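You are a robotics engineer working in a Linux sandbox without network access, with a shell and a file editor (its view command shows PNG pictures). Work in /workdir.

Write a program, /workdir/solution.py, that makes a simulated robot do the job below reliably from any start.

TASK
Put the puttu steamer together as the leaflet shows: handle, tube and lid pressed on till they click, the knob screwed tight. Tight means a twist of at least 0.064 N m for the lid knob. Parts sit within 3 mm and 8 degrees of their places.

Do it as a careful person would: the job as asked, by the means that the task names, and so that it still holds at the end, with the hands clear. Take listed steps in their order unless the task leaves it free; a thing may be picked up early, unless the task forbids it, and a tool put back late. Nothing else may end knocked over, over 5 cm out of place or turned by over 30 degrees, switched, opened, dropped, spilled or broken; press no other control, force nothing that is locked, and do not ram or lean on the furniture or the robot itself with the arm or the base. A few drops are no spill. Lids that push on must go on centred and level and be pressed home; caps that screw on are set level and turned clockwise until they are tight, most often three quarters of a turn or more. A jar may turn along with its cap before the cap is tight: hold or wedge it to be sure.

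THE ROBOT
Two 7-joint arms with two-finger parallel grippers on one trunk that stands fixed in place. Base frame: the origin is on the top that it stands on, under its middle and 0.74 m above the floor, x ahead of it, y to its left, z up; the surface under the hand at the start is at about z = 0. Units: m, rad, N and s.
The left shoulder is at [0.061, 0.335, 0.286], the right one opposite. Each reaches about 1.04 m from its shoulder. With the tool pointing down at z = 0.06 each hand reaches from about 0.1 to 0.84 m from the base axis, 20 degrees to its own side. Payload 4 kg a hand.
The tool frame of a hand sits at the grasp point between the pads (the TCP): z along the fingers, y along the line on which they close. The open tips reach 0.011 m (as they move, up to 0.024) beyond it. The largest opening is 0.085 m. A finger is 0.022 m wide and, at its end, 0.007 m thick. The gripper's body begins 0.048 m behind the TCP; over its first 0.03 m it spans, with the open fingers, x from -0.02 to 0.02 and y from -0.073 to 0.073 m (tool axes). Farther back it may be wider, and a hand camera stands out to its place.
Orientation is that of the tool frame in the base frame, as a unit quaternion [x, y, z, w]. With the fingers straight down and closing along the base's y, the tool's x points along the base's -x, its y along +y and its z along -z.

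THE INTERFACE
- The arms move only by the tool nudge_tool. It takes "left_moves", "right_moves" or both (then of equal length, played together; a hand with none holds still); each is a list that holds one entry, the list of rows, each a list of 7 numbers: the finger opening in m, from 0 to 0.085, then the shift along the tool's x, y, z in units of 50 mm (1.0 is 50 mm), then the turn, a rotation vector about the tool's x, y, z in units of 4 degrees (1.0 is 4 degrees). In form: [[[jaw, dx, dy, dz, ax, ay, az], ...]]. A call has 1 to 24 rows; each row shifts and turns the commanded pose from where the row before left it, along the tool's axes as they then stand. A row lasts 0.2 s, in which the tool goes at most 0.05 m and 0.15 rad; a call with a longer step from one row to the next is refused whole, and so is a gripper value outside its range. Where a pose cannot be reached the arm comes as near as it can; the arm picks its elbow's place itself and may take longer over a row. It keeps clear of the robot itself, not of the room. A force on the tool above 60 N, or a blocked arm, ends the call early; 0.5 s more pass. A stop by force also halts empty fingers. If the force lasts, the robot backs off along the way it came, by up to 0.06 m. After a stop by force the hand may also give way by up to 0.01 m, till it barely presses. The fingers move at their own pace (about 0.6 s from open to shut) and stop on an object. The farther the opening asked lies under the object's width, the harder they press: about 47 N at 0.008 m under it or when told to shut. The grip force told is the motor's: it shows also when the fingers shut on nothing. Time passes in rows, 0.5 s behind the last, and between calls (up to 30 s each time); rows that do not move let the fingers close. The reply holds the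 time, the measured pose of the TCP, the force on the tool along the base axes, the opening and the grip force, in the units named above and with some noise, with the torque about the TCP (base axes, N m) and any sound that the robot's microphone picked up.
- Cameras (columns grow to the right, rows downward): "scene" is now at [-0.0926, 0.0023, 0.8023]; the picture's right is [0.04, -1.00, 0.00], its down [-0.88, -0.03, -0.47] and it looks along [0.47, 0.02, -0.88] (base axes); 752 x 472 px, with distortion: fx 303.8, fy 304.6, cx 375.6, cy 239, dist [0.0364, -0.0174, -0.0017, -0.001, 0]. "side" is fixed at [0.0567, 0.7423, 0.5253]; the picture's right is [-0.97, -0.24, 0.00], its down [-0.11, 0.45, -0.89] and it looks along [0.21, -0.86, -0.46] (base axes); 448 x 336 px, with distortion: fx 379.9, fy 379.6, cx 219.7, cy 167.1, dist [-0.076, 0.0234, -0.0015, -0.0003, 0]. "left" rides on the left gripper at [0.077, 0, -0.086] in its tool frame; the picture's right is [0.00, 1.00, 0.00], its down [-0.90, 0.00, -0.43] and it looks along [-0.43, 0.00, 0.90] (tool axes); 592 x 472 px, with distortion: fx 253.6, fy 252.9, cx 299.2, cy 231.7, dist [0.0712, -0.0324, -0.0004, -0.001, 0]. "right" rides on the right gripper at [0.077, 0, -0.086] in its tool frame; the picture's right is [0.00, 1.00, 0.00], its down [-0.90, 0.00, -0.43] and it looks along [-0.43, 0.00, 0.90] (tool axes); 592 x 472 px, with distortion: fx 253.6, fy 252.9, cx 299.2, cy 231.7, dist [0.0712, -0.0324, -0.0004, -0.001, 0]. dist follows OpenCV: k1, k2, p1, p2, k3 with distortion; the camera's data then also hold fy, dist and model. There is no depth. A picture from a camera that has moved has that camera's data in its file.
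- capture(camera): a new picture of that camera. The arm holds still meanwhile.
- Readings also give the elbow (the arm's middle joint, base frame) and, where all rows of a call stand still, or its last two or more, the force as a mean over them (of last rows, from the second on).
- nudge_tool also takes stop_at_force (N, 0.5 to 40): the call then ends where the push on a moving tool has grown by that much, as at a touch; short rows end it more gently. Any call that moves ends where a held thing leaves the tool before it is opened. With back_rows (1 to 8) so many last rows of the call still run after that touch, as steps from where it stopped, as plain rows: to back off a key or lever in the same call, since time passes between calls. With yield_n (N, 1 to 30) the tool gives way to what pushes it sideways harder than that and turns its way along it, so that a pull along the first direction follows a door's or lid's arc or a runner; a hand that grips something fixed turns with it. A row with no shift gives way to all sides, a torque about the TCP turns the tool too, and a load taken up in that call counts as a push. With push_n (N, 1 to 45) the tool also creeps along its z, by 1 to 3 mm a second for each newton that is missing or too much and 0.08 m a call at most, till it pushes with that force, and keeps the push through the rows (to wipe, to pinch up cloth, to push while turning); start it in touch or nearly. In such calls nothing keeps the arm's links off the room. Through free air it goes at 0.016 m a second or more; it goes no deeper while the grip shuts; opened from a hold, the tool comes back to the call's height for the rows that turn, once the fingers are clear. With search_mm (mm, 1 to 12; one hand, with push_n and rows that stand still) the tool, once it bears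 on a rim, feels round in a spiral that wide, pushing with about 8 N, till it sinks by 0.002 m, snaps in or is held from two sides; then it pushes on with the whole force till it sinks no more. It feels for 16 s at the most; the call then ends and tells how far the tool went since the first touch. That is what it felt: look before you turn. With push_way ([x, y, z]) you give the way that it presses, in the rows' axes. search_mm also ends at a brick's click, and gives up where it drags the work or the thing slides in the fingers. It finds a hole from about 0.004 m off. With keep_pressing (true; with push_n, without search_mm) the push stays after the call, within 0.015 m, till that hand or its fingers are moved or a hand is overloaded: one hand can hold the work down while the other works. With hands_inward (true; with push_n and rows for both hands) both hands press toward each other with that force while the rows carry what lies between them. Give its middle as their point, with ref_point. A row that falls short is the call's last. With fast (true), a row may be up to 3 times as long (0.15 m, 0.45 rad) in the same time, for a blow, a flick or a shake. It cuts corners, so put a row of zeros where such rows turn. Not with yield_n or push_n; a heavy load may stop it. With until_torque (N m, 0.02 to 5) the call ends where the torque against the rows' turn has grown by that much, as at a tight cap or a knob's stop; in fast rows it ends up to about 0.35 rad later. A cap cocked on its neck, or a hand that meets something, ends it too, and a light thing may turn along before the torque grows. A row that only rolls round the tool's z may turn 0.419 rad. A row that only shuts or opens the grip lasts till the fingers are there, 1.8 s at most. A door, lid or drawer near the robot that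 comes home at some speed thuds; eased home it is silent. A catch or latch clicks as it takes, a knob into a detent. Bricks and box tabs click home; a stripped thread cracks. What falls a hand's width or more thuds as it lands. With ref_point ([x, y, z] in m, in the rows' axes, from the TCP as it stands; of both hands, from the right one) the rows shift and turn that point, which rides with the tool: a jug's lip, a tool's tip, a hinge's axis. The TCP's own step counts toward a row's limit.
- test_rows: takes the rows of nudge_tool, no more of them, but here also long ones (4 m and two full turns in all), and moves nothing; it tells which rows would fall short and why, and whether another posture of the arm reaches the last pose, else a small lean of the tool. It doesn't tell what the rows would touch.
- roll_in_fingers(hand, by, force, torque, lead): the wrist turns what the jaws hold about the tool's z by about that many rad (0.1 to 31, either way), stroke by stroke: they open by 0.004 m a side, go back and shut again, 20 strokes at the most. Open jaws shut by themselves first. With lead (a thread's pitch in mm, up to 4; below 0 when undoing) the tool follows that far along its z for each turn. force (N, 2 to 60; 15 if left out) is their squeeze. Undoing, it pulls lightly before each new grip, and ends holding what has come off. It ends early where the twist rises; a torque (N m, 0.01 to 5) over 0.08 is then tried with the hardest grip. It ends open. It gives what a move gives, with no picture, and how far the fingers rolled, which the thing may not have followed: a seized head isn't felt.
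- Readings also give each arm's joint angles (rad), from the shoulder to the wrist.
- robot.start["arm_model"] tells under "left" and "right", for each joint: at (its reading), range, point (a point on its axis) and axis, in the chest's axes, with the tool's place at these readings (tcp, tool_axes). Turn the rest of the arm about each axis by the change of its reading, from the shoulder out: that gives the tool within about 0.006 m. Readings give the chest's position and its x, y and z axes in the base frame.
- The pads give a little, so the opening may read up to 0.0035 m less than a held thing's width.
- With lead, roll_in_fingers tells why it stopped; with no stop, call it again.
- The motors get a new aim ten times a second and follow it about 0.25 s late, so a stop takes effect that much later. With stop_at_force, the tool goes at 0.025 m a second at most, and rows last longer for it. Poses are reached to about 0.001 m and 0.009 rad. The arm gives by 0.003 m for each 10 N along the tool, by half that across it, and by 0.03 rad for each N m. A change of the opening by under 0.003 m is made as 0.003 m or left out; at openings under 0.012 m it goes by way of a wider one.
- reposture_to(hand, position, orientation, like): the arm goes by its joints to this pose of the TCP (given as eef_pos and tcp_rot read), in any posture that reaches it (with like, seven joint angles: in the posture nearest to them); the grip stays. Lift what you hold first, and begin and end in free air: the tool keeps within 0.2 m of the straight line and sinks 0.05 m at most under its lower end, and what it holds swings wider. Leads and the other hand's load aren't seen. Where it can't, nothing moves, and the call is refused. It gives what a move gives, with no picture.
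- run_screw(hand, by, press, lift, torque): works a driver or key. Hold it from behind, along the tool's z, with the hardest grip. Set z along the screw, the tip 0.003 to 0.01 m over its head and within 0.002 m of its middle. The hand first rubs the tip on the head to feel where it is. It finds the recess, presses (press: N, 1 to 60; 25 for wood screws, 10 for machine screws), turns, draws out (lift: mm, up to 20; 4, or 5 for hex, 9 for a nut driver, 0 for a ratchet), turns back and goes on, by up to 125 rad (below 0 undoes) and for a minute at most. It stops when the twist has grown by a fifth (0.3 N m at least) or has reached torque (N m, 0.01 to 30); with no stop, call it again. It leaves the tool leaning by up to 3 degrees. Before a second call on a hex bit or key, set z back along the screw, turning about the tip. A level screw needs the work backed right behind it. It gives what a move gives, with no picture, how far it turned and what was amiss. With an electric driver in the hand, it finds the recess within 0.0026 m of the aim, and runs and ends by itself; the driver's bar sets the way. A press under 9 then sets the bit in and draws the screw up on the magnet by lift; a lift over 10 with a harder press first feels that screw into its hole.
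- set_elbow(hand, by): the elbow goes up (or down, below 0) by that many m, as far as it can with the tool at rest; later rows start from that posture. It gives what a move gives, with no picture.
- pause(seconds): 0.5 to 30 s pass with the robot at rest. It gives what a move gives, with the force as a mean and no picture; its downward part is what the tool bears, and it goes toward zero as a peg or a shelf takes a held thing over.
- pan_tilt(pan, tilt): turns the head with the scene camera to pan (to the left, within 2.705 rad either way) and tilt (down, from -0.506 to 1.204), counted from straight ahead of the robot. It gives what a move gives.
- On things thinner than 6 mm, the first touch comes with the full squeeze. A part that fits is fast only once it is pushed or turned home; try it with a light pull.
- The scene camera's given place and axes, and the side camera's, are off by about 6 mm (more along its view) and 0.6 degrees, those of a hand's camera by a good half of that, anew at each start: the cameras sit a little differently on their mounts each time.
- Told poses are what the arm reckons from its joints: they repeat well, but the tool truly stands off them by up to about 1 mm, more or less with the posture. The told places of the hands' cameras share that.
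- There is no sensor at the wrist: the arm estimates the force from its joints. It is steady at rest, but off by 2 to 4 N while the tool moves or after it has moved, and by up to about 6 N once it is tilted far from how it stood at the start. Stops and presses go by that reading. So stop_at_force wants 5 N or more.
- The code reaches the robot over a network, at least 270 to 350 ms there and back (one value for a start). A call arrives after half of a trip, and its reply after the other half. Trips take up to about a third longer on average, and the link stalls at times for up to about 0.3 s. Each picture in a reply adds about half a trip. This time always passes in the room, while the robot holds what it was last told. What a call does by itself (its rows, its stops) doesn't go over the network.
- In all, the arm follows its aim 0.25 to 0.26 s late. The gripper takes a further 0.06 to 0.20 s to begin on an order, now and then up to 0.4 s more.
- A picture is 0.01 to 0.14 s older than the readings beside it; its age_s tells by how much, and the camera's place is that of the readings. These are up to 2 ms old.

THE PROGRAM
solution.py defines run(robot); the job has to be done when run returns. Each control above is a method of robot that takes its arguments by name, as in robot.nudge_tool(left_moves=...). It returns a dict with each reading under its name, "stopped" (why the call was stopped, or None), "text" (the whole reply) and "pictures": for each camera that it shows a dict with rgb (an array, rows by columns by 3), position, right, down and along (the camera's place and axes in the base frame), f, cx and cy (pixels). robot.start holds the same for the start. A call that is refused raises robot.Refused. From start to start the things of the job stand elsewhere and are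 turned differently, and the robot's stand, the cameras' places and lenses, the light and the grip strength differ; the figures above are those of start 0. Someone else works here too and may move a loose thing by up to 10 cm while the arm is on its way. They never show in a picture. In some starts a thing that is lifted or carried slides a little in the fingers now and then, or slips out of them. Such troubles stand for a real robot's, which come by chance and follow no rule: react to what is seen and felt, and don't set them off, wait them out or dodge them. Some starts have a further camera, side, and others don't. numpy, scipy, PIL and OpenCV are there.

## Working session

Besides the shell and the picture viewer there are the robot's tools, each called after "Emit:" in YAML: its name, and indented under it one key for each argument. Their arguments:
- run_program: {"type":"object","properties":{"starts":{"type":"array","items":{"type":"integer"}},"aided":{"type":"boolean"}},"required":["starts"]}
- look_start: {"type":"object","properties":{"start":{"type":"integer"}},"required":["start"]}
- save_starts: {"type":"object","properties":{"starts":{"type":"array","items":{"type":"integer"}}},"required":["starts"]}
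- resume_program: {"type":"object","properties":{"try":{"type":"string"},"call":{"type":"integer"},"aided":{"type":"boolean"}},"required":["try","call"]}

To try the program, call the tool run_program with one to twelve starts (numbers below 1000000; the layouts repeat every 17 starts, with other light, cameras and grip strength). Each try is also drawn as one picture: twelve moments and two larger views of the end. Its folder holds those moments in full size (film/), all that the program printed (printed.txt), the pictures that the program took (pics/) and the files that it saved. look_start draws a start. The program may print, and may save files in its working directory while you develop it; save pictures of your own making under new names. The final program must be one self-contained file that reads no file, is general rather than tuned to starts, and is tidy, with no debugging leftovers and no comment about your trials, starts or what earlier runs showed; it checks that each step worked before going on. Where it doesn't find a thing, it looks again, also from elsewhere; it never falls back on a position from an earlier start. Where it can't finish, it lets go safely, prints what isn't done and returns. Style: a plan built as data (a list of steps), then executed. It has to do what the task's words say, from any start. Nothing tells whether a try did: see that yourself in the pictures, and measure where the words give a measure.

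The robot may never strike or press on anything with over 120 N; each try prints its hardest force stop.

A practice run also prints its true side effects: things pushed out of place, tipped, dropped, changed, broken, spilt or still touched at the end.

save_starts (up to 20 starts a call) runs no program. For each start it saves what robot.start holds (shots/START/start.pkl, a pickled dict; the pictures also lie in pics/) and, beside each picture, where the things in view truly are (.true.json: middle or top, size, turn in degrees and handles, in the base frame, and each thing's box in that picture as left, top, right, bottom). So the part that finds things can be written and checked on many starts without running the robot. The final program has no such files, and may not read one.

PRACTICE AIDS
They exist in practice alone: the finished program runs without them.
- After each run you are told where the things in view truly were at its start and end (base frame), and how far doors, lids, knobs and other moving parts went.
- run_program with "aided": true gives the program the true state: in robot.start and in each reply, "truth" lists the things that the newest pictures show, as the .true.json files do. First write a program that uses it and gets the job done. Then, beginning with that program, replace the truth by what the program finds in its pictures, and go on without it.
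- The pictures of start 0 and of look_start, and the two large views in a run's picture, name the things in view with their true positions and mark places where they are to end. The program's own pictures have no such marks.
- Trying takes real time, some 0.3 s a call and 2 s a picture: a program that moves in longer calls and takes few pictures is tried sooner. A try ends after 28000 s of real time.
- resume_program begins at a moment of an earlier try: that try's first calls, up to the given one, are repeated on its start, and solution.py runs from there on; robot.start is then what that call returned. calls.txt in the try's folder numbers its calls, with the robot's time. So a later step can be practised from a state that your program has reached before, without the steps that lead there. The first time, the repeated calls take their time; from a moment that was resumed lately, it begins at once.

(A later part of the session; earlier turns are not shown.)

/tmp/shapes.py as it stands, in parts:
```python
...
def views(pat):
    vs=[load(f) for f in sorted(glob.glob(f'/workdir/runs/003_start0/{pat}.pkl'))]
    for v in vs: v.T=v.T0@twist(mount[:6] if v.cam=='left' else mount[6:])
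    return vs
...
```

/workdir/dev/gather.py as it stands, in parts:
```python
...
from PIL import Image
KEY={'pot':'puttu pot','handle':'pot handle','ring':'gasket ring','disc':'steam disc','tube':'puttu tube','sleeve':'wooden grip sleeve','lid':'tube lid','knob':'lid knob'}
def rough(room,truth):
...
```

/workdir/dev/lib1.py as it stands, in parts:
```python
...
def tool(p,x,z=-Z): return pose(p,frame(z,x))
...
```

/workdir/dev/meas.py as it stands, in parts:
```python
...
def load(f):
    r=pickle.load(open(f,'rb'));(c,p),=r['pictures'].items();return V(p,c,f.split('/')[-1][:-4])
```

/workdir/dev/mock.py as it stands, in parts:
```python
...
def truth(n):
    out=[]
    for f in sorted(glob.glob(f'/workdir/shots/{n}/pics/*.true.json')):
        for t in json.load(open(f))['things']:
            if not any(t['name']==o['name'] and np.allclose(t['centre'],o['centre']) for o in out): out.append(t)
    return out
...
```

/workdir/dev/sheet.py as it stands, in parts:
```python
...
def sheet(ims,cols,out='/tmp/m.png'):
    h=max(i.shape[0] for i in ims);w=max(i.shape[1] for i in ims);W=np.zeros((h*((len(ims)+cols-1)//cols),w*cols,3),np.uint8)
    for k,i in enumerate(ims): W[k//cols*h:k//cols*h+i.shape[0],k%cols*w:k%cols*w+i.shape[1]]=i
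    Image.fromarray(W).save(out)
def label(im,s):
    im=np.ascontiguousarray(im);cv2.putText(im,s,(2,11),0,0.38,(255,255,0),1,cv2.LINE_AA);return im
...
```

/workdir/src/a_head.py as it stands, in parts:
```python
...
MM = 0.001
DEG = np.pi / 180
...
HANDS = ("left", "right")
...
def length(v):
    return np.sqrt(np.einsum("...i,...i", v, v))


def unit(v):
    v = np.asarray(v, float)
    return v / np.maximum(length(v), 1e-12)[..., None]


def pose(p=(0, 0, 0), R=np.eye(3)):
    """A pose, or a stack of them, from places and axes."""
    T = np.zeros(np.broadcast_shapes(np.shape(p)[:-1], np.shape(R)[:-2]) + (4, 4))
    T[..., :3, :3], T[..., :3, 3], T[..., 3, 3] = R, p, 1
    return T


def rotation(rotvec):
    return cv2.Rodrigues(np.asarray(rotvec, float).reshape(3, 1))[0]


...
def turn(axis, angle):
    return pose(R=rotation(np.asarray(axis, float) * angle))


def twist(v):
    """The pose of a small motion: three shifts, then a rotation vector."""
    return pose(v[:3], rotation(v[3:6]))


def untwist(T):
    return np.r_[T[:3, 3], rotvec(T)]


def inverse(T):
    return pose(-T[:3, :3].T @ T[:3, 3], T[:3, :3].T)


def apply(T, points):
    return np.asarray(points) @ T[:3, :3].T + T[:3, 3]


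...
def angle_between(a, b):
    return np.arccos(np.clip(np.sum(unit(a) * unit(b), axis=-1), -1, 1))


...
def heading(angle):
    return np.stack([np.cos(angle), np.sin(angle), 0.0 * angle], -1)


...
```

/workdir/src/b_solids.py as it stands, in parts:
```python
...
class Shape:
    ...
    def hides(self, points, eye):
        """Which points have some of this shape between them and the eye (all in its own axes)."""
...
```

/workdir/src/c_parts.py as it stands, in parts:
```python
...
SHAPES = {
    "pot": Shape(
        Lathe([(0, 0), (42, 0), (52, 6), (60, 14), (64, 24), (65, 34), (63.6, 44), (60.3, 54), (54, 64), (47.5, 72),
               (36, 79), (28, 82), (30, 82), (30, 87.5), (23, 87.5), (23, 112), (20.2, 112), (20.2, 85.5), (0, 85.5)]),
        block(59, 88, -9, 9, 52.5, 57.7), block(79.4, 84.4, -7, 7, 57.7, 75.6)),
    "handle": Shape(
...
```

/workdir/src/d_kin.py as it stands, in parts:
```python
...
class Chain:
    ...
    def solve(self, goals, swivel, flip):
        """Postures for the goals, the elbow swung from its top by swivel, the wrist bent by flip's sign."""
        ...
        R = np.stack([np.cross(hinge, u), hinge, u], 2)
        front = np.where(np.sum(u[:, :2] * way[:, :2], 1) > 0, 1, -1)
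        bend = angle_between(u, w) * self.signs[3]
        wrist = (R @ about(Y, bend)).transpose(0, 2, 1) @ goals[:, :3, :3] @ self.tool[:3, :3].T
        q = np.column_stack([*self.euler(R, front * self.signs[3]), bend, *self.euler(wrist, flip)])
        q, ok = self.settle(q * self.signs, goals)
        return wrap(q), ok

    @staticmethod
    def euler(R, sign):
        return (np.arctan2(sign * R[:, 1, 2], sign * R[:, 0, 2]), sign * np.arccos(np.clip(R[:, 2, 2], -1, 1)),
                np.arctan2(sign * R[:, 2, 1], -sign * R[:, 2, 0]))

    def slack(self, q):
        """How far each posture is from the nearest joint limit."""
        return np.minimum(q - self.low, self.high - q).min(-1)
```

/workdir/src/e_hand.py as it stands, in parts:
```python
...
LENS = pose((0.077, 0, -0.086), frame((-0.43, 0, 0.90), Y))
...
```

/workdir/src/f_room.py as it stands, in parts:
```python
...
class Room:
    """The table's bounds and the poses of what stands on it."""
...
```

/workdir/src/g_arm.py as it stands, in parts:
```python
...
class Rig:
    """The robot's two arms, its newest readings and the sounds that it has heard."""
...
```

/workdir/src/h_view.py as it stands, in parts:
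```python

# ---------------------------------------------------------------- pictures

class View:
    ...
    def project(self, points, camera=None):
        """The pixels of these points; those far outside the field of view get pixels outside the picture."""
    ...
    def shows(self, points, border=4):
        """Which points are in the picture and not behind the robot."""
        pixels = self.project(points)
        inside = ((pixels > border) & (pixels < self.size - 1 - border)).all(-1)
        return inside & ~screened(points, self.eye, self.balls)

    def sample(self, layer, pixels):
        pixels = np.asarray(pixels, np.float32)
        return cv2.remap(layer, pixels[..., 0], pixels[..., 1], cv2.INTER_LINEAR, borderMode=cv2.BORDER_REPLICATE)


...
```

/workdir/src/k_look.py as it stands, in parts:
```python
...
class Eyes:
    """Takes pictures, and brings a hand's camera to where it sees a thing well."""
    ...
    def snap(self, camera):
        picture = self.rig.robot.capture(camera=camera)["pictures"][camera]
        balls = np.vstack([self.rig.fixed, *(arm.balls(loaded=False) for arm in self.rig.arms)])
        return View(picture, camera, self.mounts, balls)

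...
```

```bash
cd /workdir; cat > src/i_fit.py <<'EOF'


# ---------------------------------------------------------------- fitting shapes to the edges in pictures

LOOSE = np.array([0.02] * 3 + [0.4] * 3)
UPRIGHT = np.array([0.02, 0.02, 0.2 * MM, 0.1 * DEG, 0.1 * DEG, 0.4])
SHAKE = np.array([0.4 * MM] * 3 + [0.1 * DEG] * 3)
MOUNTING = np.array([4 * MM] * 3 + [0.6 * DEG] * 3)

Edges = namedtuple("Edges", "points ways spacing")
Trace = namedtuple("Trace", "points slopes misses clarity")


class Body:
    """A shape at a supposed pose, with how far it may be off (shifts, then turns, in the base's axes)."""

    def __init__(self, shape, T, spread=LOOSE):
        self.shape, self.T, self.spread = shape, T, spread
        self.moved = np.zeros(6)
        self.evidence, self.support, self.doubt = 0.0, 0.0, spread

    centre = property(lambda self: apply(self.T, self.shape.centre))

    def shift(self, step):
        self.T = pose(self.centre) @ twist(step) @ pose(-self.centre) @ self.T
        self.moved += step

    def edges(self, view, others):
        """The edges that this view should show, in the shape's own axes."""
        eye = apply(inverse(self.T), view.eye)
        pixel = length(eye - self.shape.centre) / view.focal[0]
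        pitch = MM * 1.5 ** np.ceil(np.log(max(2.5 * pixel, self.shape.radius / 40) / MM) / np.log(1.5))
        points, ways, normals = self.shape.edges(eye, pitch)
        keep = np.flatnonzero(~self.shape.hides(points + 0.5 * MM * normals, eye))
        keep = keep[view.shows(apply(self.T, points[keep]))]
        for shape, T in others:
            back = inverse(T)
            keep = keep[~shape.hides(apply(back @ self.T, points[keep] + 0.7 * MM * normals[keep]), apply(back, view.eye))]
        return Edges(points[keep], ways[keep], pitch / pixel)


def trace(view, camera, T, edges, reach):
    """Pair each edge point with an edge of the picture within reach (pixels), measured across it."""
    points, ways = apply(T, edges.points), edges.ways @ T[:3, :3].T
    pixels = view.project(points, camera)
    along = view.project(points + 0.1 * MM * ways, camera) - pixels
    across = unit(along[:, ::-1] * (-1, 1))
    slopes = np.column_stack([np.sum((view.project(points + 0.1 * MM * axis, camera) - pixels) * across, 1)
                              for axis in np.eye(3)]) / (0.1 * MM)
    steps = np.arange(-reach - 1, reach + 1.1, 0.5)
    line = pixels[:, None] + across[:, None] * steps[:, None]
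    colours = sum(view.sample(view.image, line + k * unit(along)[:, None], cv2.INTER_CUBIC) for k in (-1, 0, 1)) / 3
    change = length(colours[:, 2:] - colours[:, :-2]) / view.contrast
    before, here, after = change[:, :-2], change[:, 1:-1], change[:, 2:]
    peaks = (here >= before) & (here > after) & (here > 0.25)
    merit = peaks * np.sqrt(np.minimum(here, 3)) * np.exp(-2 * (steps[2:-2] / reach) ** 2)
    best = np.arange(len(points)), merit.argmax(1)
    a, b, c = before[best], here[best], after[best]
    misses = steps[2:-2][best[1]] + 0.25 * (a - c) / np.minimum(a - 2 * b + c, -1e-6)
    seen_side_on = np.minimum(length(along) / (0.1 * MM) / np.maximum(length(slopes), 1e-6), 1)
    return Trace(points, slopes, misses * peaks[best], np.minimum(b, 1) * peaks[best] * seen_side_on)


def fit(bodies, views, others=(), reaches=(6, 5, 4, 3, 2, 2), calibrate=False):
    """Move the bodies (and, to calibrate, the cameras' mounts) till their edges lie on the pictures' edges."""
    cameras = sorted({view.camera for view in views}) if calibrate else []
    first_shake, first_mount = len(bodies), len(bodies) + len(views)
    spread = np.array([body.spread for body in bodies] + [SHAKE] * len(views) + [MOUNTING] * len(cameras))
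    shakes, pairs = np.zeros((len(views), 6)), list(itertools.product(range(len(bodies)), range(len(views))))
    for turn_number, reach in enumerate(reaches):
        if turn_number % 3 == 0:
            edges = {(i, j): bodies[i].edges(views[j], [*others, *((b.shape, b.T) for b in bodies if b is not bodies[i])])
                     for i, j in pairs}
            edges = {pair: found for pair, found in edges.items() if len(found.points)}
        if not edges:
            return
        traces, rows = [], []
        for (i, j), found in edges.items():
            camera = views[j].pose @ twist(shakes[j])
            traces.append(t := trace(views[j], camera, bodies[i].T, found, reach))
            rows.append(J := np.zeros((len(t.points), len(spread), 6)))
            J[:, i] = np.c_[t.slopes, np.cross(t.points - bodies[i].centre, t.slopes)]
            J[:, first_shake + j] = -np.c_[t.slopes @ camera[:3, :3],
                                           np.cross(t.points - camera[:3, 3], t.slopes) @ camera[:3, :3]]
            if calibrate:
                J[:, first_mount + cameras.index(views[j].camera)] = J[:, first_shake + j]
        J = np.vstack(rows).reshape(-1, spread.size) * spread.ravel()
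        misses, clarity = (np.concatenate([getattr(t, name) for t in traces]) for name in ("misses", "clarity"))
        mounts = [untwist(views[0].mounts[camera]) for camera in cameras]
        so_far = (np.vstack([*(body.moved for body in bodies), *shakes, *mounts]) / spread).ravel()
        step = np.zeros(spread.size)
        for width in np.geomspace(reach, max(reach / 4, 0.5), 5):
            weights = clarity / (1 + ((misses - J @ step) / width) ** 2) ** 2
            stiffness = (J.T * weights) @ J + np.eye(spread.size)
            step = np.linalg.solve(stiffness, J.T @ (weights * misses) - so_far)
        hits = clarity * np.exp(-((misses - J @ step) / 0.7) ** 2)
        step = step.reshape(-1, 6) * spread
        for body, d in zip(bodies, step):
            body.shift(d)
        shakes += step[first_shake:first_mount]
        for camera, d in zip(cameras, step[first_mount:]):
            views[0].mounts[camera] = views[0].mounts[camera] @ twist(d)
    owners = np.concatenate([np.full(len(found.points), i) for (i, _), found in edges.items()])
    spacing = np.concatenate([np.full(len(found.points), found.spacing) for found in edges.values()])
    doubt = np.sqrt(np.diag(np.linalg.inv(stiffness))).reshape(-1, 6) * spread
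    for i, body in enumerate(bodies):
        mine = owners == i
        body.support = hits[mine].sum() / max(mine.sum(), 1)
        body.evidence, body.doubt = np.sum((hits - 0.35)[mine] * spacing[mine]), doubt[i]
EOF
python - <<'EOF'
s=open('/workdir/src/h_view.py').read()
s=s.replace('''    def sample(self, layer, pixels):
        pixels = np.asarray(pixels, np.float32)
        return cv2.remap(layer, pixels[..., 0], pixels[..., 1], cv2.INTER_LINEAR, borderMode=cv2.BORDER_REPLICATE)
''','''    @staticmethod
    def sample(layer, pixels, way=cv2.INTER_LINEAR):
        pixels = np.asarray(pixels, np.float32)
        return cv2.remap(layer, pixels[..., 0], pixels[..., 1], way, borderMode=cv2.BORDER_REPLICATE)

    @functools.cached_property
    def contrast(self):
        """The change of colour from pixel to pixel that makes a clear edge."""
        grain = np.median(length(np.diff(self.image[::4], axis=1)))
        return max(0.1 * np.percentile(self.image[::4, ::4], 70), 5 * grain)
''')
open('/workdir/src/h_view.py','w').write(s)
EOF
cat > dev/data.py <<'EOF'
import sys,glob,pickle,json,time,types
src=''.join(open(f).read() for f in sorted(glob.glob('/workdir/src/*.py')))
open('/tmp/all.py','w').write(src);exec(compile(src,'/tmp/all.py','exec'))
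sys.path.insert(0,'/workdir/dev');from sheet import sheet,label
np.set_printoptions(precision=2,suppress=True,linewidth=200)
KEY={'pot':'puttu pot','handle':'pot handle','ring':'gasket ring','disc':'steam disc','tube':'puttu tube','sleeve':'wooden grip sleeve','lid':'tube lid','knob':'lid knob','leaflet':'puttu steamer leaflet'}
class Data:
    def __init__(d,folder,pat='[0-9]*.pkl'):
        d.n=int(folder.split('start')[-1]);d.start=pickle.load(open(f'/workdir/shots/{d.n%17}/start.pkl','rb'))
        d.room=Room();d.rig=Rig(types.SimpleNamespace(start=d.start),d.room);d.eyes=Eyes(d.rig);d.views=[]
        for f in sorted(glob.glob(f'{folder}/{pat}')):
            r=pickle.load(open(f,'rb'));d.rig.readings.update(r['state']);d.rig.robot.capture=lambda camera:r
            (c,p),=r['pictures'].items();v=d.eyes.snap(c);v.rgb=p['rgb'];v.tag=r.get('tag');v.name=f"{d.n}/{f.split('/')[-1][:-4]}";v.state=r['state']
            v.truth={k:t for t in r.get('truth',[]) for k,n in KEY.items() if n==t['name']};v.boards=[t for t in r.get('truth',[]) if 'board' in t['name']]
            v.tool=None if c=='scene' else d.rig.arms[HANDS.index(c)].tool
            d.views.append(v)
    def tagged(d,*tags): return [v for v in d.views if v.tag in tags]
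def draw(v,bodies,size=220,others=(),centre=None,half=None,gamma=0.8):
    pts=[]
    for b in bodies:
        e=b.edges(v,others)
        if len(e.points): pts.append(v.project(apply(b.T,e.points)))
    uv=np.vstack(pts) if pts else np.array([[299.,232]])
    c=(uv.min(0)+uv.max(0))/2 if centre is None else centre;h=max(np.ptp(uv,axis=0))/2+10 if half is None else half;k=size/2/h
    im=cv2.warpAffine(v.rgb,np.array([[k,0,size/2-k*c[0]],[0,k,size/2-k*c[1]]]),(size,size),flags=cv2.INTER_CUBIC);im=(255*(im/255)**gamma).astype(np.uint8)
    for p,col in zip(pts,[(0,255,0),(255,0,255),(0,255,255)]*5):
        for u in p: cv2.circle(im,tuple(np.round(((u-c)*k+size/2)*16).astype(int)),10,col,-1,cv2.LINE_AA,4)
    return label(im,v.name)
EOF
cat > /tmp/t.py <<'EOF'
exec(open('/workdir/dev/data.py').read())
ims=[]
for n in range(9):
  for mode in ('told','tool'):
    d=Data(f'/workdir/runs/024_start{n}');vs=d.tagged('pot','survey')
    t=vs[0].truth['pot'] if 'pot' in vs[0].truth else d.views[0].truth['pot'];yaw=t['yaw']*DEG;T=pose(np.array(t['centre'])*(1,1,0)-0.0115*heading(yaw))@turn(Z,yaw)
    if mode=='tool':
        for v in vs: v.told=v.tool@LENS
    else:
        for h in HANDS:
            e=np.array([untwist(inverse(v.tool@LENS)@v.told) for v in d.views if v.camera==h])*1e3;print('   ',h,'told-tool',e.mean(0),e.std(0))
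    b=Body(SHAPES['pot'],T,UPRIGHT);t0=time.time();fit([b],vs,reaches=(12,10,8,6,5,4,3,2,2),calibrate=True)
    print(n,mode,f'{time.time()-t0:.1f}s',(b.T-T)[:3,3]*1e3,f'{b.support:.2f}',*[untwist(d.eyes.mounts[h])*1e3 for h in HANDS])
    for h in HANDS:
        out=[]
        for v in d.tagged('pot'):
            if v.camera==h: c=Body(SHAPES['pot'],b.T,UPRIGHT);fit([c],[v],reaches=(3,2,2));out.append((c.T-b.T)[:2,3]*1e3)
        print('      ',h,*out)
  ims+=[draw(v,[b]) for v in d.tagged('pot')]
sheet(ims[:48],8)
EOF
python /tmp/t.py
```

```text
    left told-tool [ 0.78 -0.32 -0.36  0.42 -0.3  -0.34] [0.62 0.72 0.71 1.04 1.07 1.28]
    right told-tool [-0.12 -0.02  0.07 -0.1   0.6  -0.41] [0.36 0.25 0.26 1.11 1.31 1.5 ]
0 told 0.5s [-0.51  0.18  0.05] 0.49 [ 1.19 -1.28 -4.48 -4.45  1.45 -2.95] [ 0.66 -1.47 -1.49  6.46 -0.15  0.21]
       left [-0.34  0.13] [-0.72 -0.09] [-0.2  -0.37] [-0.03 -0.02]
       right [ 0.06 -0.35] [0.11 0.03] [ 0.72 -0.38] [0.58 0.19]
0 tool 0.6s [ 0.21  0.12 -0.02] 0.49 [ 1.66 -0.81 -4.48 -2.3   0.78 -1.89] [ 0.82 -0.8  -1.38  7.84  1.15  0.31]
       left [-0.18 -0.29] [0.97 0.3 ] [-0.14 -0.14] [-0.29  0.61]
       right [-0.15 -0.75] [-0.06 -0.28] [ 0.2  -0.19] [0.34 0.26]
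    left told-tool [-0.03  1.   -0.36  0.84  0.23  0.67] [1.03 0.91 0.59 0.97 0.92 1.37]
    right told-tool [-0.15  0.15  0.19  0.85  0.13  0.03] [0.31 0.33 0.29 1.08 0.92 1.14]
1 told 1.0s [-0.93 -0.2   0.15] 0.42 [ 2.97 -1.12 10.96  1.3   5.64 -2.6 ] [ 4.81  0.69  0.74 -7.46  0.28  5.05]
       left [-0.22  0.1 ] [-0.74 -0.62] [-0.34 -0.08] [ 0.26 -0.31]
       right [-0.07  0.61] [0.14 0.39] [ 0.48 -0.02] [ 0.69 -0.14]
1 tool 0.6s [ 0.27 -0.06  0.07] 0.42 [ 2.79 -0.95 10.16  1.28  6.9  -1.29] [ 5.21  1.3   0.92 -4.75  0.37  5.42]
       left [ 0.44 -0.23] [-0.16 -0.02] [0.06 0.58] [ 0.53 -0.13]
       right [-0.15  0.02] [-0.49 -0.13] [-0.1  -0.04] [ 0.17 -0.08]
    left told-tool [ 0.01 -0.82 -0.86 -0.13 -1.36  0.07] [1.23 0.58 0.83 1.54 1.55 1.51]
    right told-tool [ 0.01 -0.21  0.14  0.18 -0.11  0.64] [0.33 0.35 0.35 1.21 1.35 1.27]
2 told 0.6s [-0.04 -0.51  0.13] 0.48 [ 0.96  2.38  1.22 -0.13  3.42  0.81] [ 1.32 -2.62  1.71 -6.1  -3.66 -4.52]
       left [-1.02 -0.29] [-0.04 -0.96] [-0.02 -0.32] [ 0.06 -0.15]
       right [-0.02  0.24] [0.71 0.13] [0.04 0.24] [0.43 0.14]
2 tool 0.6s [0.48 0.46 0.02] 0.48 [0.67 2.75 0.95 2.29 3.84 0.62] [ 1.02 -2.47  1.79 -5.16 -2.55 -3.12]
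       left [0.11 0.28] [0.06 0.25] [ 0.02 -0.05] [0.14 0.11]
       right [-0.44 -0.42] [ 0.33 -0.06] [-0.26 -0.14] [ 0.22 -0.5 ]
    left told-tool [ 0.03  0.24 -0.99  0.69  0.19 -1.3 ] [1.14 1.   0.55 1.05 1.14 0.91]
    right told-tool [-0.11  0.52  0.14  1.23 -0.09 -0.57] [0.38 0.51 0.28 1.44 1.5  0.9 ]
3 told 0.6s [ 0.79 -0.21  0.11] 0.50 [0.45 0.04 1.14 4.69 2.83 1.27] [-2.47 -1.67 -3.1   1.81 -2.82 -3.65]
       left [-0.02 -0.24] [ 0.55 -0.11] [0.84 0.23] [0.47 0.74]
       right [-0.81 -0.7 ] [-0.33 -0.03] [-0.24  0.11] [-0.01  0.15]
3 tool 0.5s [-0.13 -0.32  0.11] 0.50 [ 0.08  0.24  0.1   4.13  4.36 -0.68] [-2.57 -1.59 -2.76  2.67 -2.92 -6.2 ]
       left [-0.24 -0.33] [-0.04  0.15] [-0.02 -0.17] [0.13 0.11]
       right [-0.24 -0.17] [0.22 0.57] [ 0.27 -0.5 ] [0.7  0.01]
    left told-tool [-0.39  1.09  0.64  0.63  0.35  1.52] [0.55 1.02 0.51 1.07 1.42 1.6 ]
    right told-tool [-0.18  0.34 -0.06  0.72 -0.5   1.25] [0.36 0.49 0.26 1.74 0.97 0.99]
4 told 0.5s [ 0.55 -0.04  0.09] 0.47 [ 1.66  4.64 -9.1   8.31  1.52  0.67] [-0.27  2.52  0.69 -1.13 -4.7   5.24]
       left [ 0.56 -0.3 ] [ 0.54 -0.14] [ 0.82 -0.02] [0.6  0.25]
       right [-1.18 -0.47] [-0.45  0.07] [-0.55  0.09] [-0.44  0.07]
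4 tool 0.5s [-0.34 -0.35  0.05] 0.47 [ 1.03  5.11 -8.07  9.5   2.95  1.3 ] [-0.72  2.7   0.97  0.62 -4.08  4.65]
       left [ 0.1  -0.22] [ 0.51 -0.68] [-0.01 -0.04] [-0.17 -0.22]
       right [-0.93 -0.41] [-0.31  0.6 ] [-0.25  0.34] [0.15 0.41]
    left told-tool [ 0.53  1.13 -0.8   2.15  0.34  0.35] [0.88 0.71 0.62 1.2  1.56 1.6 ]
    right told-tool [ 0.02  0.1  -0.07  0.06 -0.48 -0.78] [0.44 0.45 0.17 1.78 1.27 1.51]
5 told 0.5s [ 0.92 -0.    0.23] 0.47 [ 1.44 -1.59  1.5  -7.61 -0.17  1.56] [ 2.68  1.52 -4.55  9.95 -5.88 -4.66]
       left [-0.   -0.22] [ 0.52 -0.75] [0.61 0.2 ] [ 0.57 -0.95]
       right [-0.22  0.67] [-0.59  0.51] [-0.66  0.1 ] [-0.58  0.44]
5 tool 0.5s [ 0.15  0.5  -0.  ] 0.47 [ 1.59 -1.3   1.13 -6.3   0.7   1.34] [ 2.83  1.6  -4.03 11.53 -6.85 -4.46]
       left [-0.36 -0.12] [0.43 0.15] [0.5  0.06] [ 0.03 -0.61]
       right [0.08 0.01] [-0.17  0.2 ] [ 0.12 -0.51] [-0.32  0.52]
    left told-tool [ 0.85  0.43 -0.31 -0.28  0.03  0.81] [0.61 0.96 0.68 2.07 2.26 1.29]
    right told-tool [ 0.12  0.16  0.15  0.21 -0.12  0.67] [0.39 0.36 0.19 0.77 1.68 1.11]
6 told 0.6s [-0.91  0.67  0.06] 0.50 [-0.9   2.49 -2.6   3.37  2.89  5.67] [ 0.61  2.62 -5.    3.88 -6.18  4.97]
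       left [-0.12  0.19] [-0.26 -0.29] [ 0.37 -0.  ] [-0.11  0.18]
       right [-0.   -0.15] [0.09 0.17] [0.09 0.07] [ 0.25 -0.09]
6 tool 0.5s [-0.76  0.09  0.01] 0.50 [-0.66  2.87 -3.02  3.23  5.65  7.61] [ 0.36  2.65 -4.83  3.78 -5.32  6.38]
       left [-0.34 -0.76] [ 0.01 -0.04] [0.29 0.12] [0.34 0.  ]
       right [-0.03  0.03] [-0.    0.59] [-0.19  0.1 ] [-0.12  0.31]
    left told-tool [-0.02  0.57 -0.53  0.37  0.73 -0.5 ] [0.97 0.86 0.58 1.97 1.88 1.31]
    right told-tool [ 0.02  0.05  0.07  1.06 -0.43 -0.44] [0.25 0.32 0.31 0.91 0.96 1.01]
7 told 0.6s [-0.06 -1.29  0.16] 0.43 [-1.8  -3.64 10.58 -1.67 -3.71 -1.21] [ 0.4   0.07  3.72 -0.72 -0.93 -5.  ]
       left [ 0.04 -0.81] [ 0.22 -0.03] [ 0.15 -0.19] [-0.01 -0.25]
       right [-0.26  0.34] [0.01 0.62] [-0.02  0.1 ] [-0.44  0.19]
7 tool 0.6s [-0.24 -0.62 -0.06] 0.43 [-2.   -3.23 10.13 -1.6  -2.1  -0.29] [ 0.16  0.    3.72 -0.42 -0.23 -5.2 ]
       left [ 0.41 -0.19] [-0.59 -0.35] [0.21 0.34] [0.43 0.58]
       right [-0.44  0.19] [0.07 0.25] [ 0.18 -0.69] [-0.39 -0.23]
    left told-tool [-0.4   0.35 -0.32  0.6  -0.7   0.86] [1.16 1.15 0.6  1.26 2.22 1.9 ]
    right told-tool [-0.05  0.17 -0.01  0.57 -0.81  0.46] [0.33 0.24 0.27 1.48 1.67 1.1 ]
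8 told 0.7s [-0.27 -1.1   0.1 ] 0.45 [-0.32 -0.54  5.14  4.24 -2.03 -6.66] [ 0.1  -1.29  0.08 -4.4  -4.56  6.09]
       left [-0.03 -0.54] [ 0.46 -0.72] [ 0.53 -0.49] [ 1.26 -0.96]
       right [-0.59  0.35] [-0.39  1.04] [-0.47  0.7 ] [-0.76 -0.16]
8 tool 0.6s [-0.93 -0.06 -0.11] 0.45 [-0.02  0.1   4.89  7.22 -3.52 -5.93] [-0.56 -0.87  0.3  -3.79 -1.31  5.31]
       left [-0.17 -0.39] [-0.11 -0.41] [0.72 0.25] [0.58 0.1 ]
       right [-0.36  0.3 ] [-0.16  0.43] [-0.24  0.19] [-0.65 -0.29]
```

View /tmp/m.png

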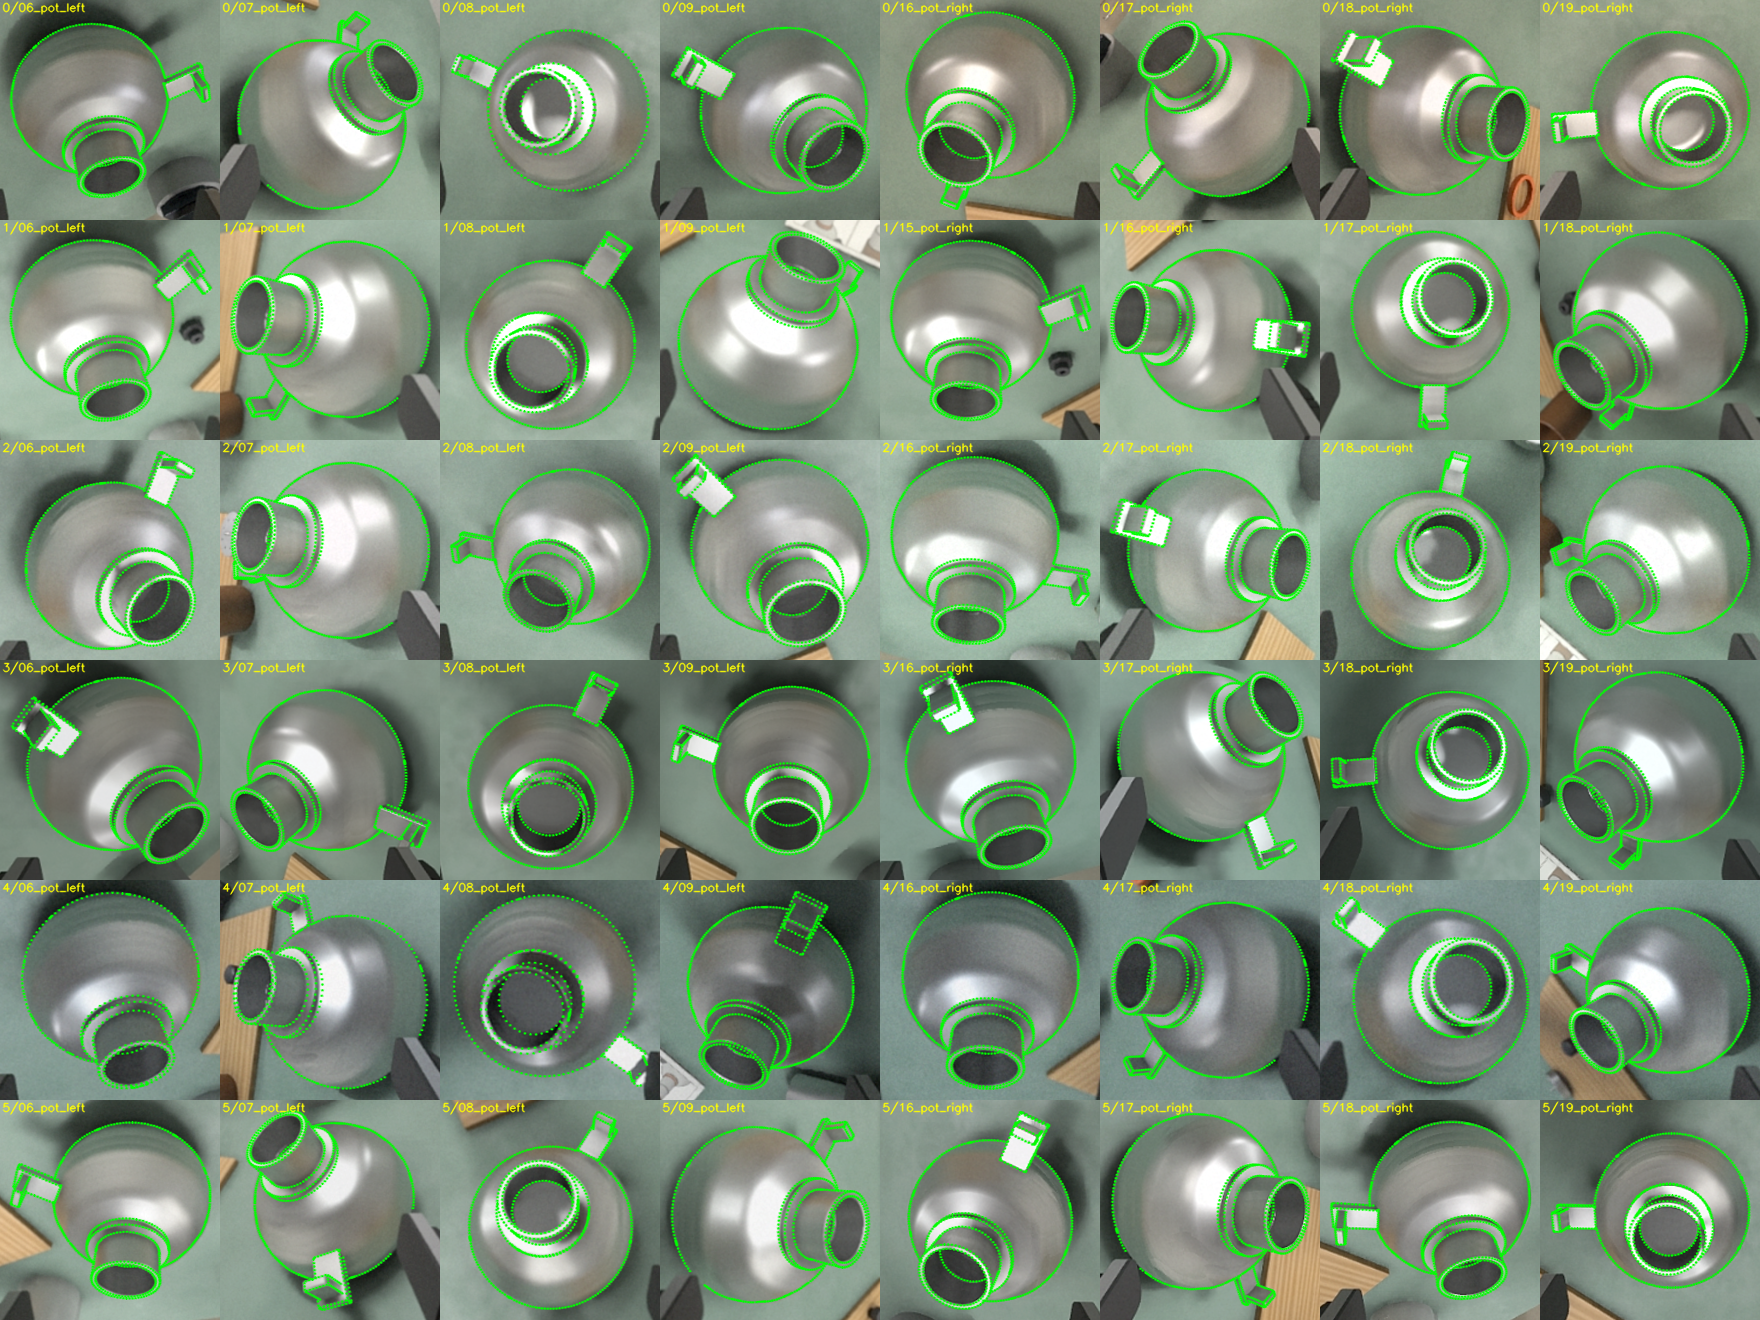

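```bash
cd /workdir; cat >> dev/data.py <<'EOF'
def pot_truth(t):
    yaw=t['yaw']*DEG;return pose(np.array(t['centre'])*(1,1,0)-0.0115*heading(yaw))@turn(Z,yaw)
def calibrated(folder):
    d=Data(folder)
    for v in d.views:
        if v.tool is not None: v.told=v.tool@LENS
    b=Body(SHAPES['pot'],pot_truth(d.views[0].truth['pot']),UPRIGHT);fit([b],d.tagged('pot','survey','scene'),reaches=(12,10,8,6,5,4,3,2,2),calibrate=True);d.pot=b.T
    return d
def truth_guesses(name,t):
    c=np.array(t['centre']);tilt=t['tilt']*DEG;yaw=t['yaw']*DEG
    if name=='handle': Rs=[rotation(heading(a)*tilt)@rotation(Z*yaw) for a in (np.arange(8)*45*DEG if tilt>2*DEG else [0])]
    else: Rs=[rotation(heading(a)*tilt) for a in (np.arange(18)*20*DEG if 2*DEG<tilt<178*DEG else [0])]
    return [pose(c-R@SHAPES[name].centre,R) for R in Rs]
EOF
cat > dev/label.py <<'EOF'
exec(open('/workdir/dev/data.py').read())
import os
L=pickle.load(open('/workdir/dev/labels.pkl','rb')) if os.path.exists('/workdir/dev/labels.pkl') else {}
ims={}
for folder in sys.argv[1:]:
    d=calibrated(folder);lab={'pot':d.pot,'mounts':d.eyes.mounts}
    for name in list(KEY)[1:-1]:
        vs=[v for v in d.tagged(name) if name in v.truth]
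        if not vs: continue
        t=vs[0].truth[name];vs=[v for v in vs if np.allclose(v.truth[name]['centre'],t['centre'],atol=0.0015)]
        best=None
        for T in truth_guesses(name,t):
            b=Body(SHAPES[name],T,np.array([1.5*MM]*3+[0.2]*3));fit([b],vs,reaches=(5,4,3,2,2,2))
            if best is None or b.evidence>best.evidence: best=b
        lab[name]=best.T;print(d.n,name,len(vs),(best.centre-t['centre'])*1e3,f"tilt {angle_between(best.T[:3,2],Z)/DEG:.1f} vs {t['tilt']} sup {best.support:.2f} ev {best.evidence:.0f}",best.doubt*1e3)
        ims.setdefault(name,[]).extend(draw(v,[best]) for v in vs)
    L[d.n]=lab
pickle.dump(L,open('/workdir/dev/labels.pkl','wb'))
for k,v in ims.items(): sheet(v,6,f'/tmp/{k}.png')
sheet(ims['knob']+ims['disc'],9,'/tmp/m.png');sheet(ims['lid'][:9]+ims['ring'][:9]+ims['tube'][:9]+ims['handle'][:9]+ims['sleeve'][:9],9,'/tmp/m2.png')
EOF
python dev/label.py runs/024_start? | sort -k2,2 -s
```

```text
0 disc 2 [-0.28  0.7   0.26] tilt 0.3 vs 0 sup 0.62 ev 238 [  0.41   0.38   0.56  11.49  10.48 199.04]
1 disc 2 [ 0.14 -0.76  0.52] tilt 1.5 vs 0 sup 0.54 ev 184 [  0.4    0.37   0.52  11.05  11.22 199.19]
2 disc 2 [0.52 0.15 0.31] tilt 0.9 vs 0 sup 0.65 ev 273 [  0.38   0.39   0.55  12.15  10.17 189.83]
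3 disc 2 [-0.46  0.17 -0.6 ] tilt 1.3 vs 0 sup 0.63 ev 246 [  0.4    0.36   0.54  12.96  10.62 181.3 ]
4 disc 2 [0.28 0.2  0.01] tilt 31.1 vs 30 sup 0.50 ev 139 [  0.45   0.37   0.7   10.09 103.57 171.35]
5 disc 2 [ 0.15  0.96 -0.42] tilt 0.9 vs 0 sup 0.57 ev 201 [  0.39   0.39   0.55  11.89  12.25 199.68]
6 disc 2 [ 0.16 -0.46  0.82] tilt 0.4 vs 0 sup 0.49 ev 129 [  0.41   0.41   0.56  11.3   12.54 199.54]
7 disc 2 [-0.26 -0.25  0.48] tilt 0.8 vs 0 sup 0.57 ev 215 [  0.38   0.38   0.52   9.79  10.59 199.94]
8 disc 2 [-0.08 -0.22 -0.4 ] tilt 0.5 vs 0 sup 0.62 ev 252 [  0.37   0.39   0.54   9.96  11.76 198.45]
0 handle 2 [-0.1  -0.04 -0.12] tilt 0.9 vs 0 sup 0.55 ev 293 [ 0.36  0.37  0.44 11.08  5.31  3.13]
1 handle 2 [-0.54 -0.31 -0.5 ] tilt 0.4 vs 0 sup 0.48 ev 214 [0.37 0.41 0.41 4.61 9.56 2.63]
2 handle 2 [-1.19 -0.76 -0.14] tilt 0.5 vs 0 sup 0.52 ev 292 [0.36 0.39 0.42 5.27 8.73 2.43]
3 handle 2 [ 0.02 -0.78 -0.78] tilt 0.9 vs 0 sup 0.57 ev 362 [0.37 0.38 0.44 6.04 7.92 2.47]
4 handle 2 [-0.33 -0.61 -0.51] tilt 10.0 vs 10 sup 0.45 ev 164 [0.36 0.38 0.43 8.18 6.63 2.58]
5 handle 2 [-0.19 -0.04 -0.33] tilt 0.2 vs 0 sup 0.53 ev 278 [0.37 0.37 0.43 5.85 8.4  3.18]
6 handle 2 [-0.44  0.92 -0.36] tilt 1.7 vs 0 sup 0.54 ev 305 [0.37 0.37 0.43 6.9  8.29 2.94]
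7 handle 2 [-0.38 -0.39  0.11] tilt 10.7 vs 11 sup 0.52 ev 265 [0.35 0.37 0.41 4.88 6.66 3.09]
8 handle 2 [-1.39  1.14 -0.11] tilt 0.2 vs 0 sup 0.46 ev 176 [0.37 0.39 0.43 8.04 6.52 3.72]
0 knob 2 [ 0.24  0.75 -2.05] tilt 3.5 vs 0 sup 0.44 ev 43 [  0.46   0.51   0.62  19.57  22.91 137.51]
1 knob 2 [-0.15  0.4  -0.06] tilt 177.1 vs 180 sup 0.43 ev 55 [ 0.41  0.45  0.56 21.09 16.1  60.33]
2 knob 2 [-0.74  0.6  -2.51] tilt 4.8 vs 0 sup 0.43 ev 35 [  0.44   0.47   0.72  24.24  27.48 116.85]
3 knob 2 [ 0.64 -0.22 -2.03] tilt 3.7 vs 0 sup 0.44 ev 38 [  0.52   0.43   0.73  28.48  25.26 108.05]
4 knob 2 [-0.06 -0.86 -1.7 ] tilt 5.1 vs 0 sup 0.37 ev 11 [ 0.49  0.49  0.63 24.43 21.75 79.71]
5 knob 1 [ 0.45 -1.06 -1.21] tilt 4.5 vs 0 sup 0.41 ev 14 [  0.6    0.95   1.07  28.75  40.69 198.69]
6 knob 2 [ 0.13  0.34 -1.29] tilt 6.5 vs 4 sup 0.49 ev 51 [ 0.44  0.46  0.73 21.29 25.21 76.4 ]
7 knob 2 [ 0.08 -0.02 -1.22] tilt 4.2 vs 0 sup 0.45 ev 50 [ 0.49  0.44  0.62 18.91 17.66 74.07]
8 knob 2 [-0.05  0.45  0.17] tilt 177.7 vs 180 sup 0.42 ev 54 [ 0.43  0.42  0.67 17.99 16.19 92.22]
0 lid 2 [ 0.15  0.27 -1.65] tilt 0.7 vs 0 sup 0.66 ev 291 [  0.38   0.37   0.46   9.69   8.28 198.63]
1 lid 2 [-0.04  0.14 -1.33] tilt 0.3 vs 0 sup 0.65 ev 300 [  0.38   0.37   0.46   8.54   8.06 193.91]
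2 lid 2 [-0.48  0.12 -1.08] tilt 0.2 vs 0 sup 0.67 ev 302 [  0.36   0.38   0.44   7.82   9.46 193.48]
3 lid 2 [-0.07 -0.05 -1.3 ] tilt 0.8 vs 0 sup 0.66 ev 300 [  0.37   0.37   0.46  11.58   9.78 190.45]
4 lid 2 [-0.54 -0.09 -1.02] tilt 21.8 vs 20 sup 0.58 ev 216 [  0.37   0.37   0.46  13.11  42.01 102.  ]
5 lid 2 [-0.8   0.2  -1.64] tilt 16.0 vs 16 sup 0.69 ev 323 [  0.36   0.38   0.44  10.15  44.36 150.19]
6 lid 2 [ 0.45  0.23 -1.77] tilt 0.4 vs 0 sup 0.71 ev 299 [  0.38   0.42   0.51  10.5   12.64 196.77]
7 lid 2 [-0.49 -0.59 -0.93] tilt 19.1 vs 18 sup 0.59 ev 236 [  0.37   0.37   0.45  47.23  11.58 136.33]
8 lid 1 [-0.57  1.49  0.28] tilt 12.8 vs 15 sup 0.63 ev 122 [ 0.49  0.5   0.65 22.59 23.96 49.12]
0 ring 2 [-0.38 -0.47 -0.27] tilt 0.7 vs 0 sup 0.67 ev 447 [  0.37   0.37   0.42   9.65   9.35 143.51]
1 ring 1 [ 0.79  0.36 -1.26] tilt 0.5 vs 0 sup 0.61 ev 195 [  0.51   0.56   0.62   8.59   8.87 198.83]
2 ring 2 [-0.35 -0.54 -0.4 ] tilt 0.5 vs 0 sup 0.61 ev 370 [  0.38   0.37   0.45   8.33   7.29 197.85]
3 ring 2 [ 0.13  0.51 -1.07] tilt 0.3 vs 0 sup 0.62 ev 384 [  0.38   0.38   0.45   6.42   6.27 199.91]
4 ring 2 [ 0.31 -0.77 -1.26] tilt 0.3 vs 0 sup 0.60 ev 330 [  0.39   0.37   0.46   9.93   9.23 146.95]
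5 ring 2 [ 0.73  0.13 -0.68] tilt 17.4 vs 18 sup 0.63 ev 399 [  0.36   0.36   0.44   7.44  53.81 169.94]
6 ring 2 [-0.13 -0.27  0.36] tilt 17.4 vs 18 sup 0.66 ev 420 [  0.36   0.39   0.43  48.46   8.49 154.2 ]
7 ring 2 [-0.52 -0.35 -0.2 ] tilt 0.4 vs 0 sup 0.64 ev 430 [  0.36   0.37   0.41   6.26   7.36 199.96]
8 ring 2 [ 0.12 -0.27  0.5 ] tilt 18.5 vs 18 sup 0.66 ev 459 [  0.36   0.36   0.39  10.14  63.19 187.8 ]
0 sleeve 2 [ 0.45  0.24 -0.09] tilt 0.2 vs 0 sup 0.58 ev 397 [ 0.36  0.36  0.36  3.13  3.01 36.1 ]
1 sleeve 2 [-0.59  0.28 -0.28] tilt 11.0 vs 11 sup 0.60 ev 423 [  0.36   0.36   0.36  15.01  15.99 111.72]
2 sleeve 2 [-0.19  0.55  0.59] tilt 14.8 vs 15 sup 0.60 ev 450 [  0.36   0.35   0.35   3.08  45.81 173.57]
3 sleeve 2 [-0.07 -0.12 -0.18] tilt 0.4 vs 0 sup 0.62 ev 448 [  0.36   0.36   0.36   2.72   3.16 113.91]
4 sleeve 2 [-1.    0.18 -0.84] tilt 0.2 vs 0 sup 0.53 ev 309 [  0.36   0.36   0.36   3.18   3.31 199.21]
5 sleeve 2 [-0.3   0.   -0.35] tilt 0.6 vs 0 sup 0.61 ev 451 [  0.36   0.36   0.36   2.68   3.61 199.36]
6 sleeve 2 [-0.46  0.63 -1.04] tilt 0.3 vs 0 sup 0.60 ev 408 [  0.37   0.36   0.36   3.12   3.2  198.38]
7 sleeve 2 [-1.13 -0.14 -0.08] tilt 0.2 vs 0 sup 0.56 ev 355 [  0.36   0.36   0.36   3.14   3.21 110.98]
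8 sleeve 2 [-0.98  0.89 -0.32] tilt 0.2 vs 0 sup 0.59 ev 408 [  0.36   0.36   0.36   2.84   3.14 126.18]
0 tube 2 [ 0.07  0.44 -0.14] tilt 91.8 vs 91 sup 0.49 ev 312 [ 0.35  0.35  0.35 11.88  3.68  1.79]
1 tube 2 [ 0.36 -0.02 -0.71] tilt 91.4 vs 91 sup 0.50 ev 355 [0.34 0.34 0.34 6.27 7.66 1.8 ]
2 tube 2 [-0.24 -0.41 -0.31] tilt 97.4 vs 97 sup 0.49 ev 314 [ 0.35  0.35  0.34 23.4  27.81  5.  ]
3 tube 2 [-0.39 -0.23 -0.79] tilt 90.6 vs 91 sup 0.30 ev -87 [ 0.36  0.37  0.36 20.26 27.77  4.1 ]
4 tube 2 [ 0.19 -1.19 -1.07] tilt 98.0 vs 98 sup 0.56 ev 377 [ 0.36  0.36  0.38 33.22 21.96  5.94]
5 tube 2 [0.2  0.15 0.47] tilt 83.8 vs 91 sup 0.25 ev -60 [  0.61   0.81   1.02 165.48 104.67  24.09]
6 tube 2 [-0.06 -0.03 -0.02] tilt 89.8 vs 91 sup 0.02 ev -71 [  1.48   1.49   1.49 191.84 173.66 123.95]
7 tube 2 [ 0.04 -0.45 -0.09] tilt 91.4 vs 91 sup 0.55 ev 484 [ 0.34  0.34  0.33 25.29  4.91  1.8 ]
8 tube 2 [-0.63 -0.05 -0.2 ] tilt 91.6 vs 91 sup 0.54 ev 437 [  0.35   0.35   0.34 109.47 132.79   4.82]
```

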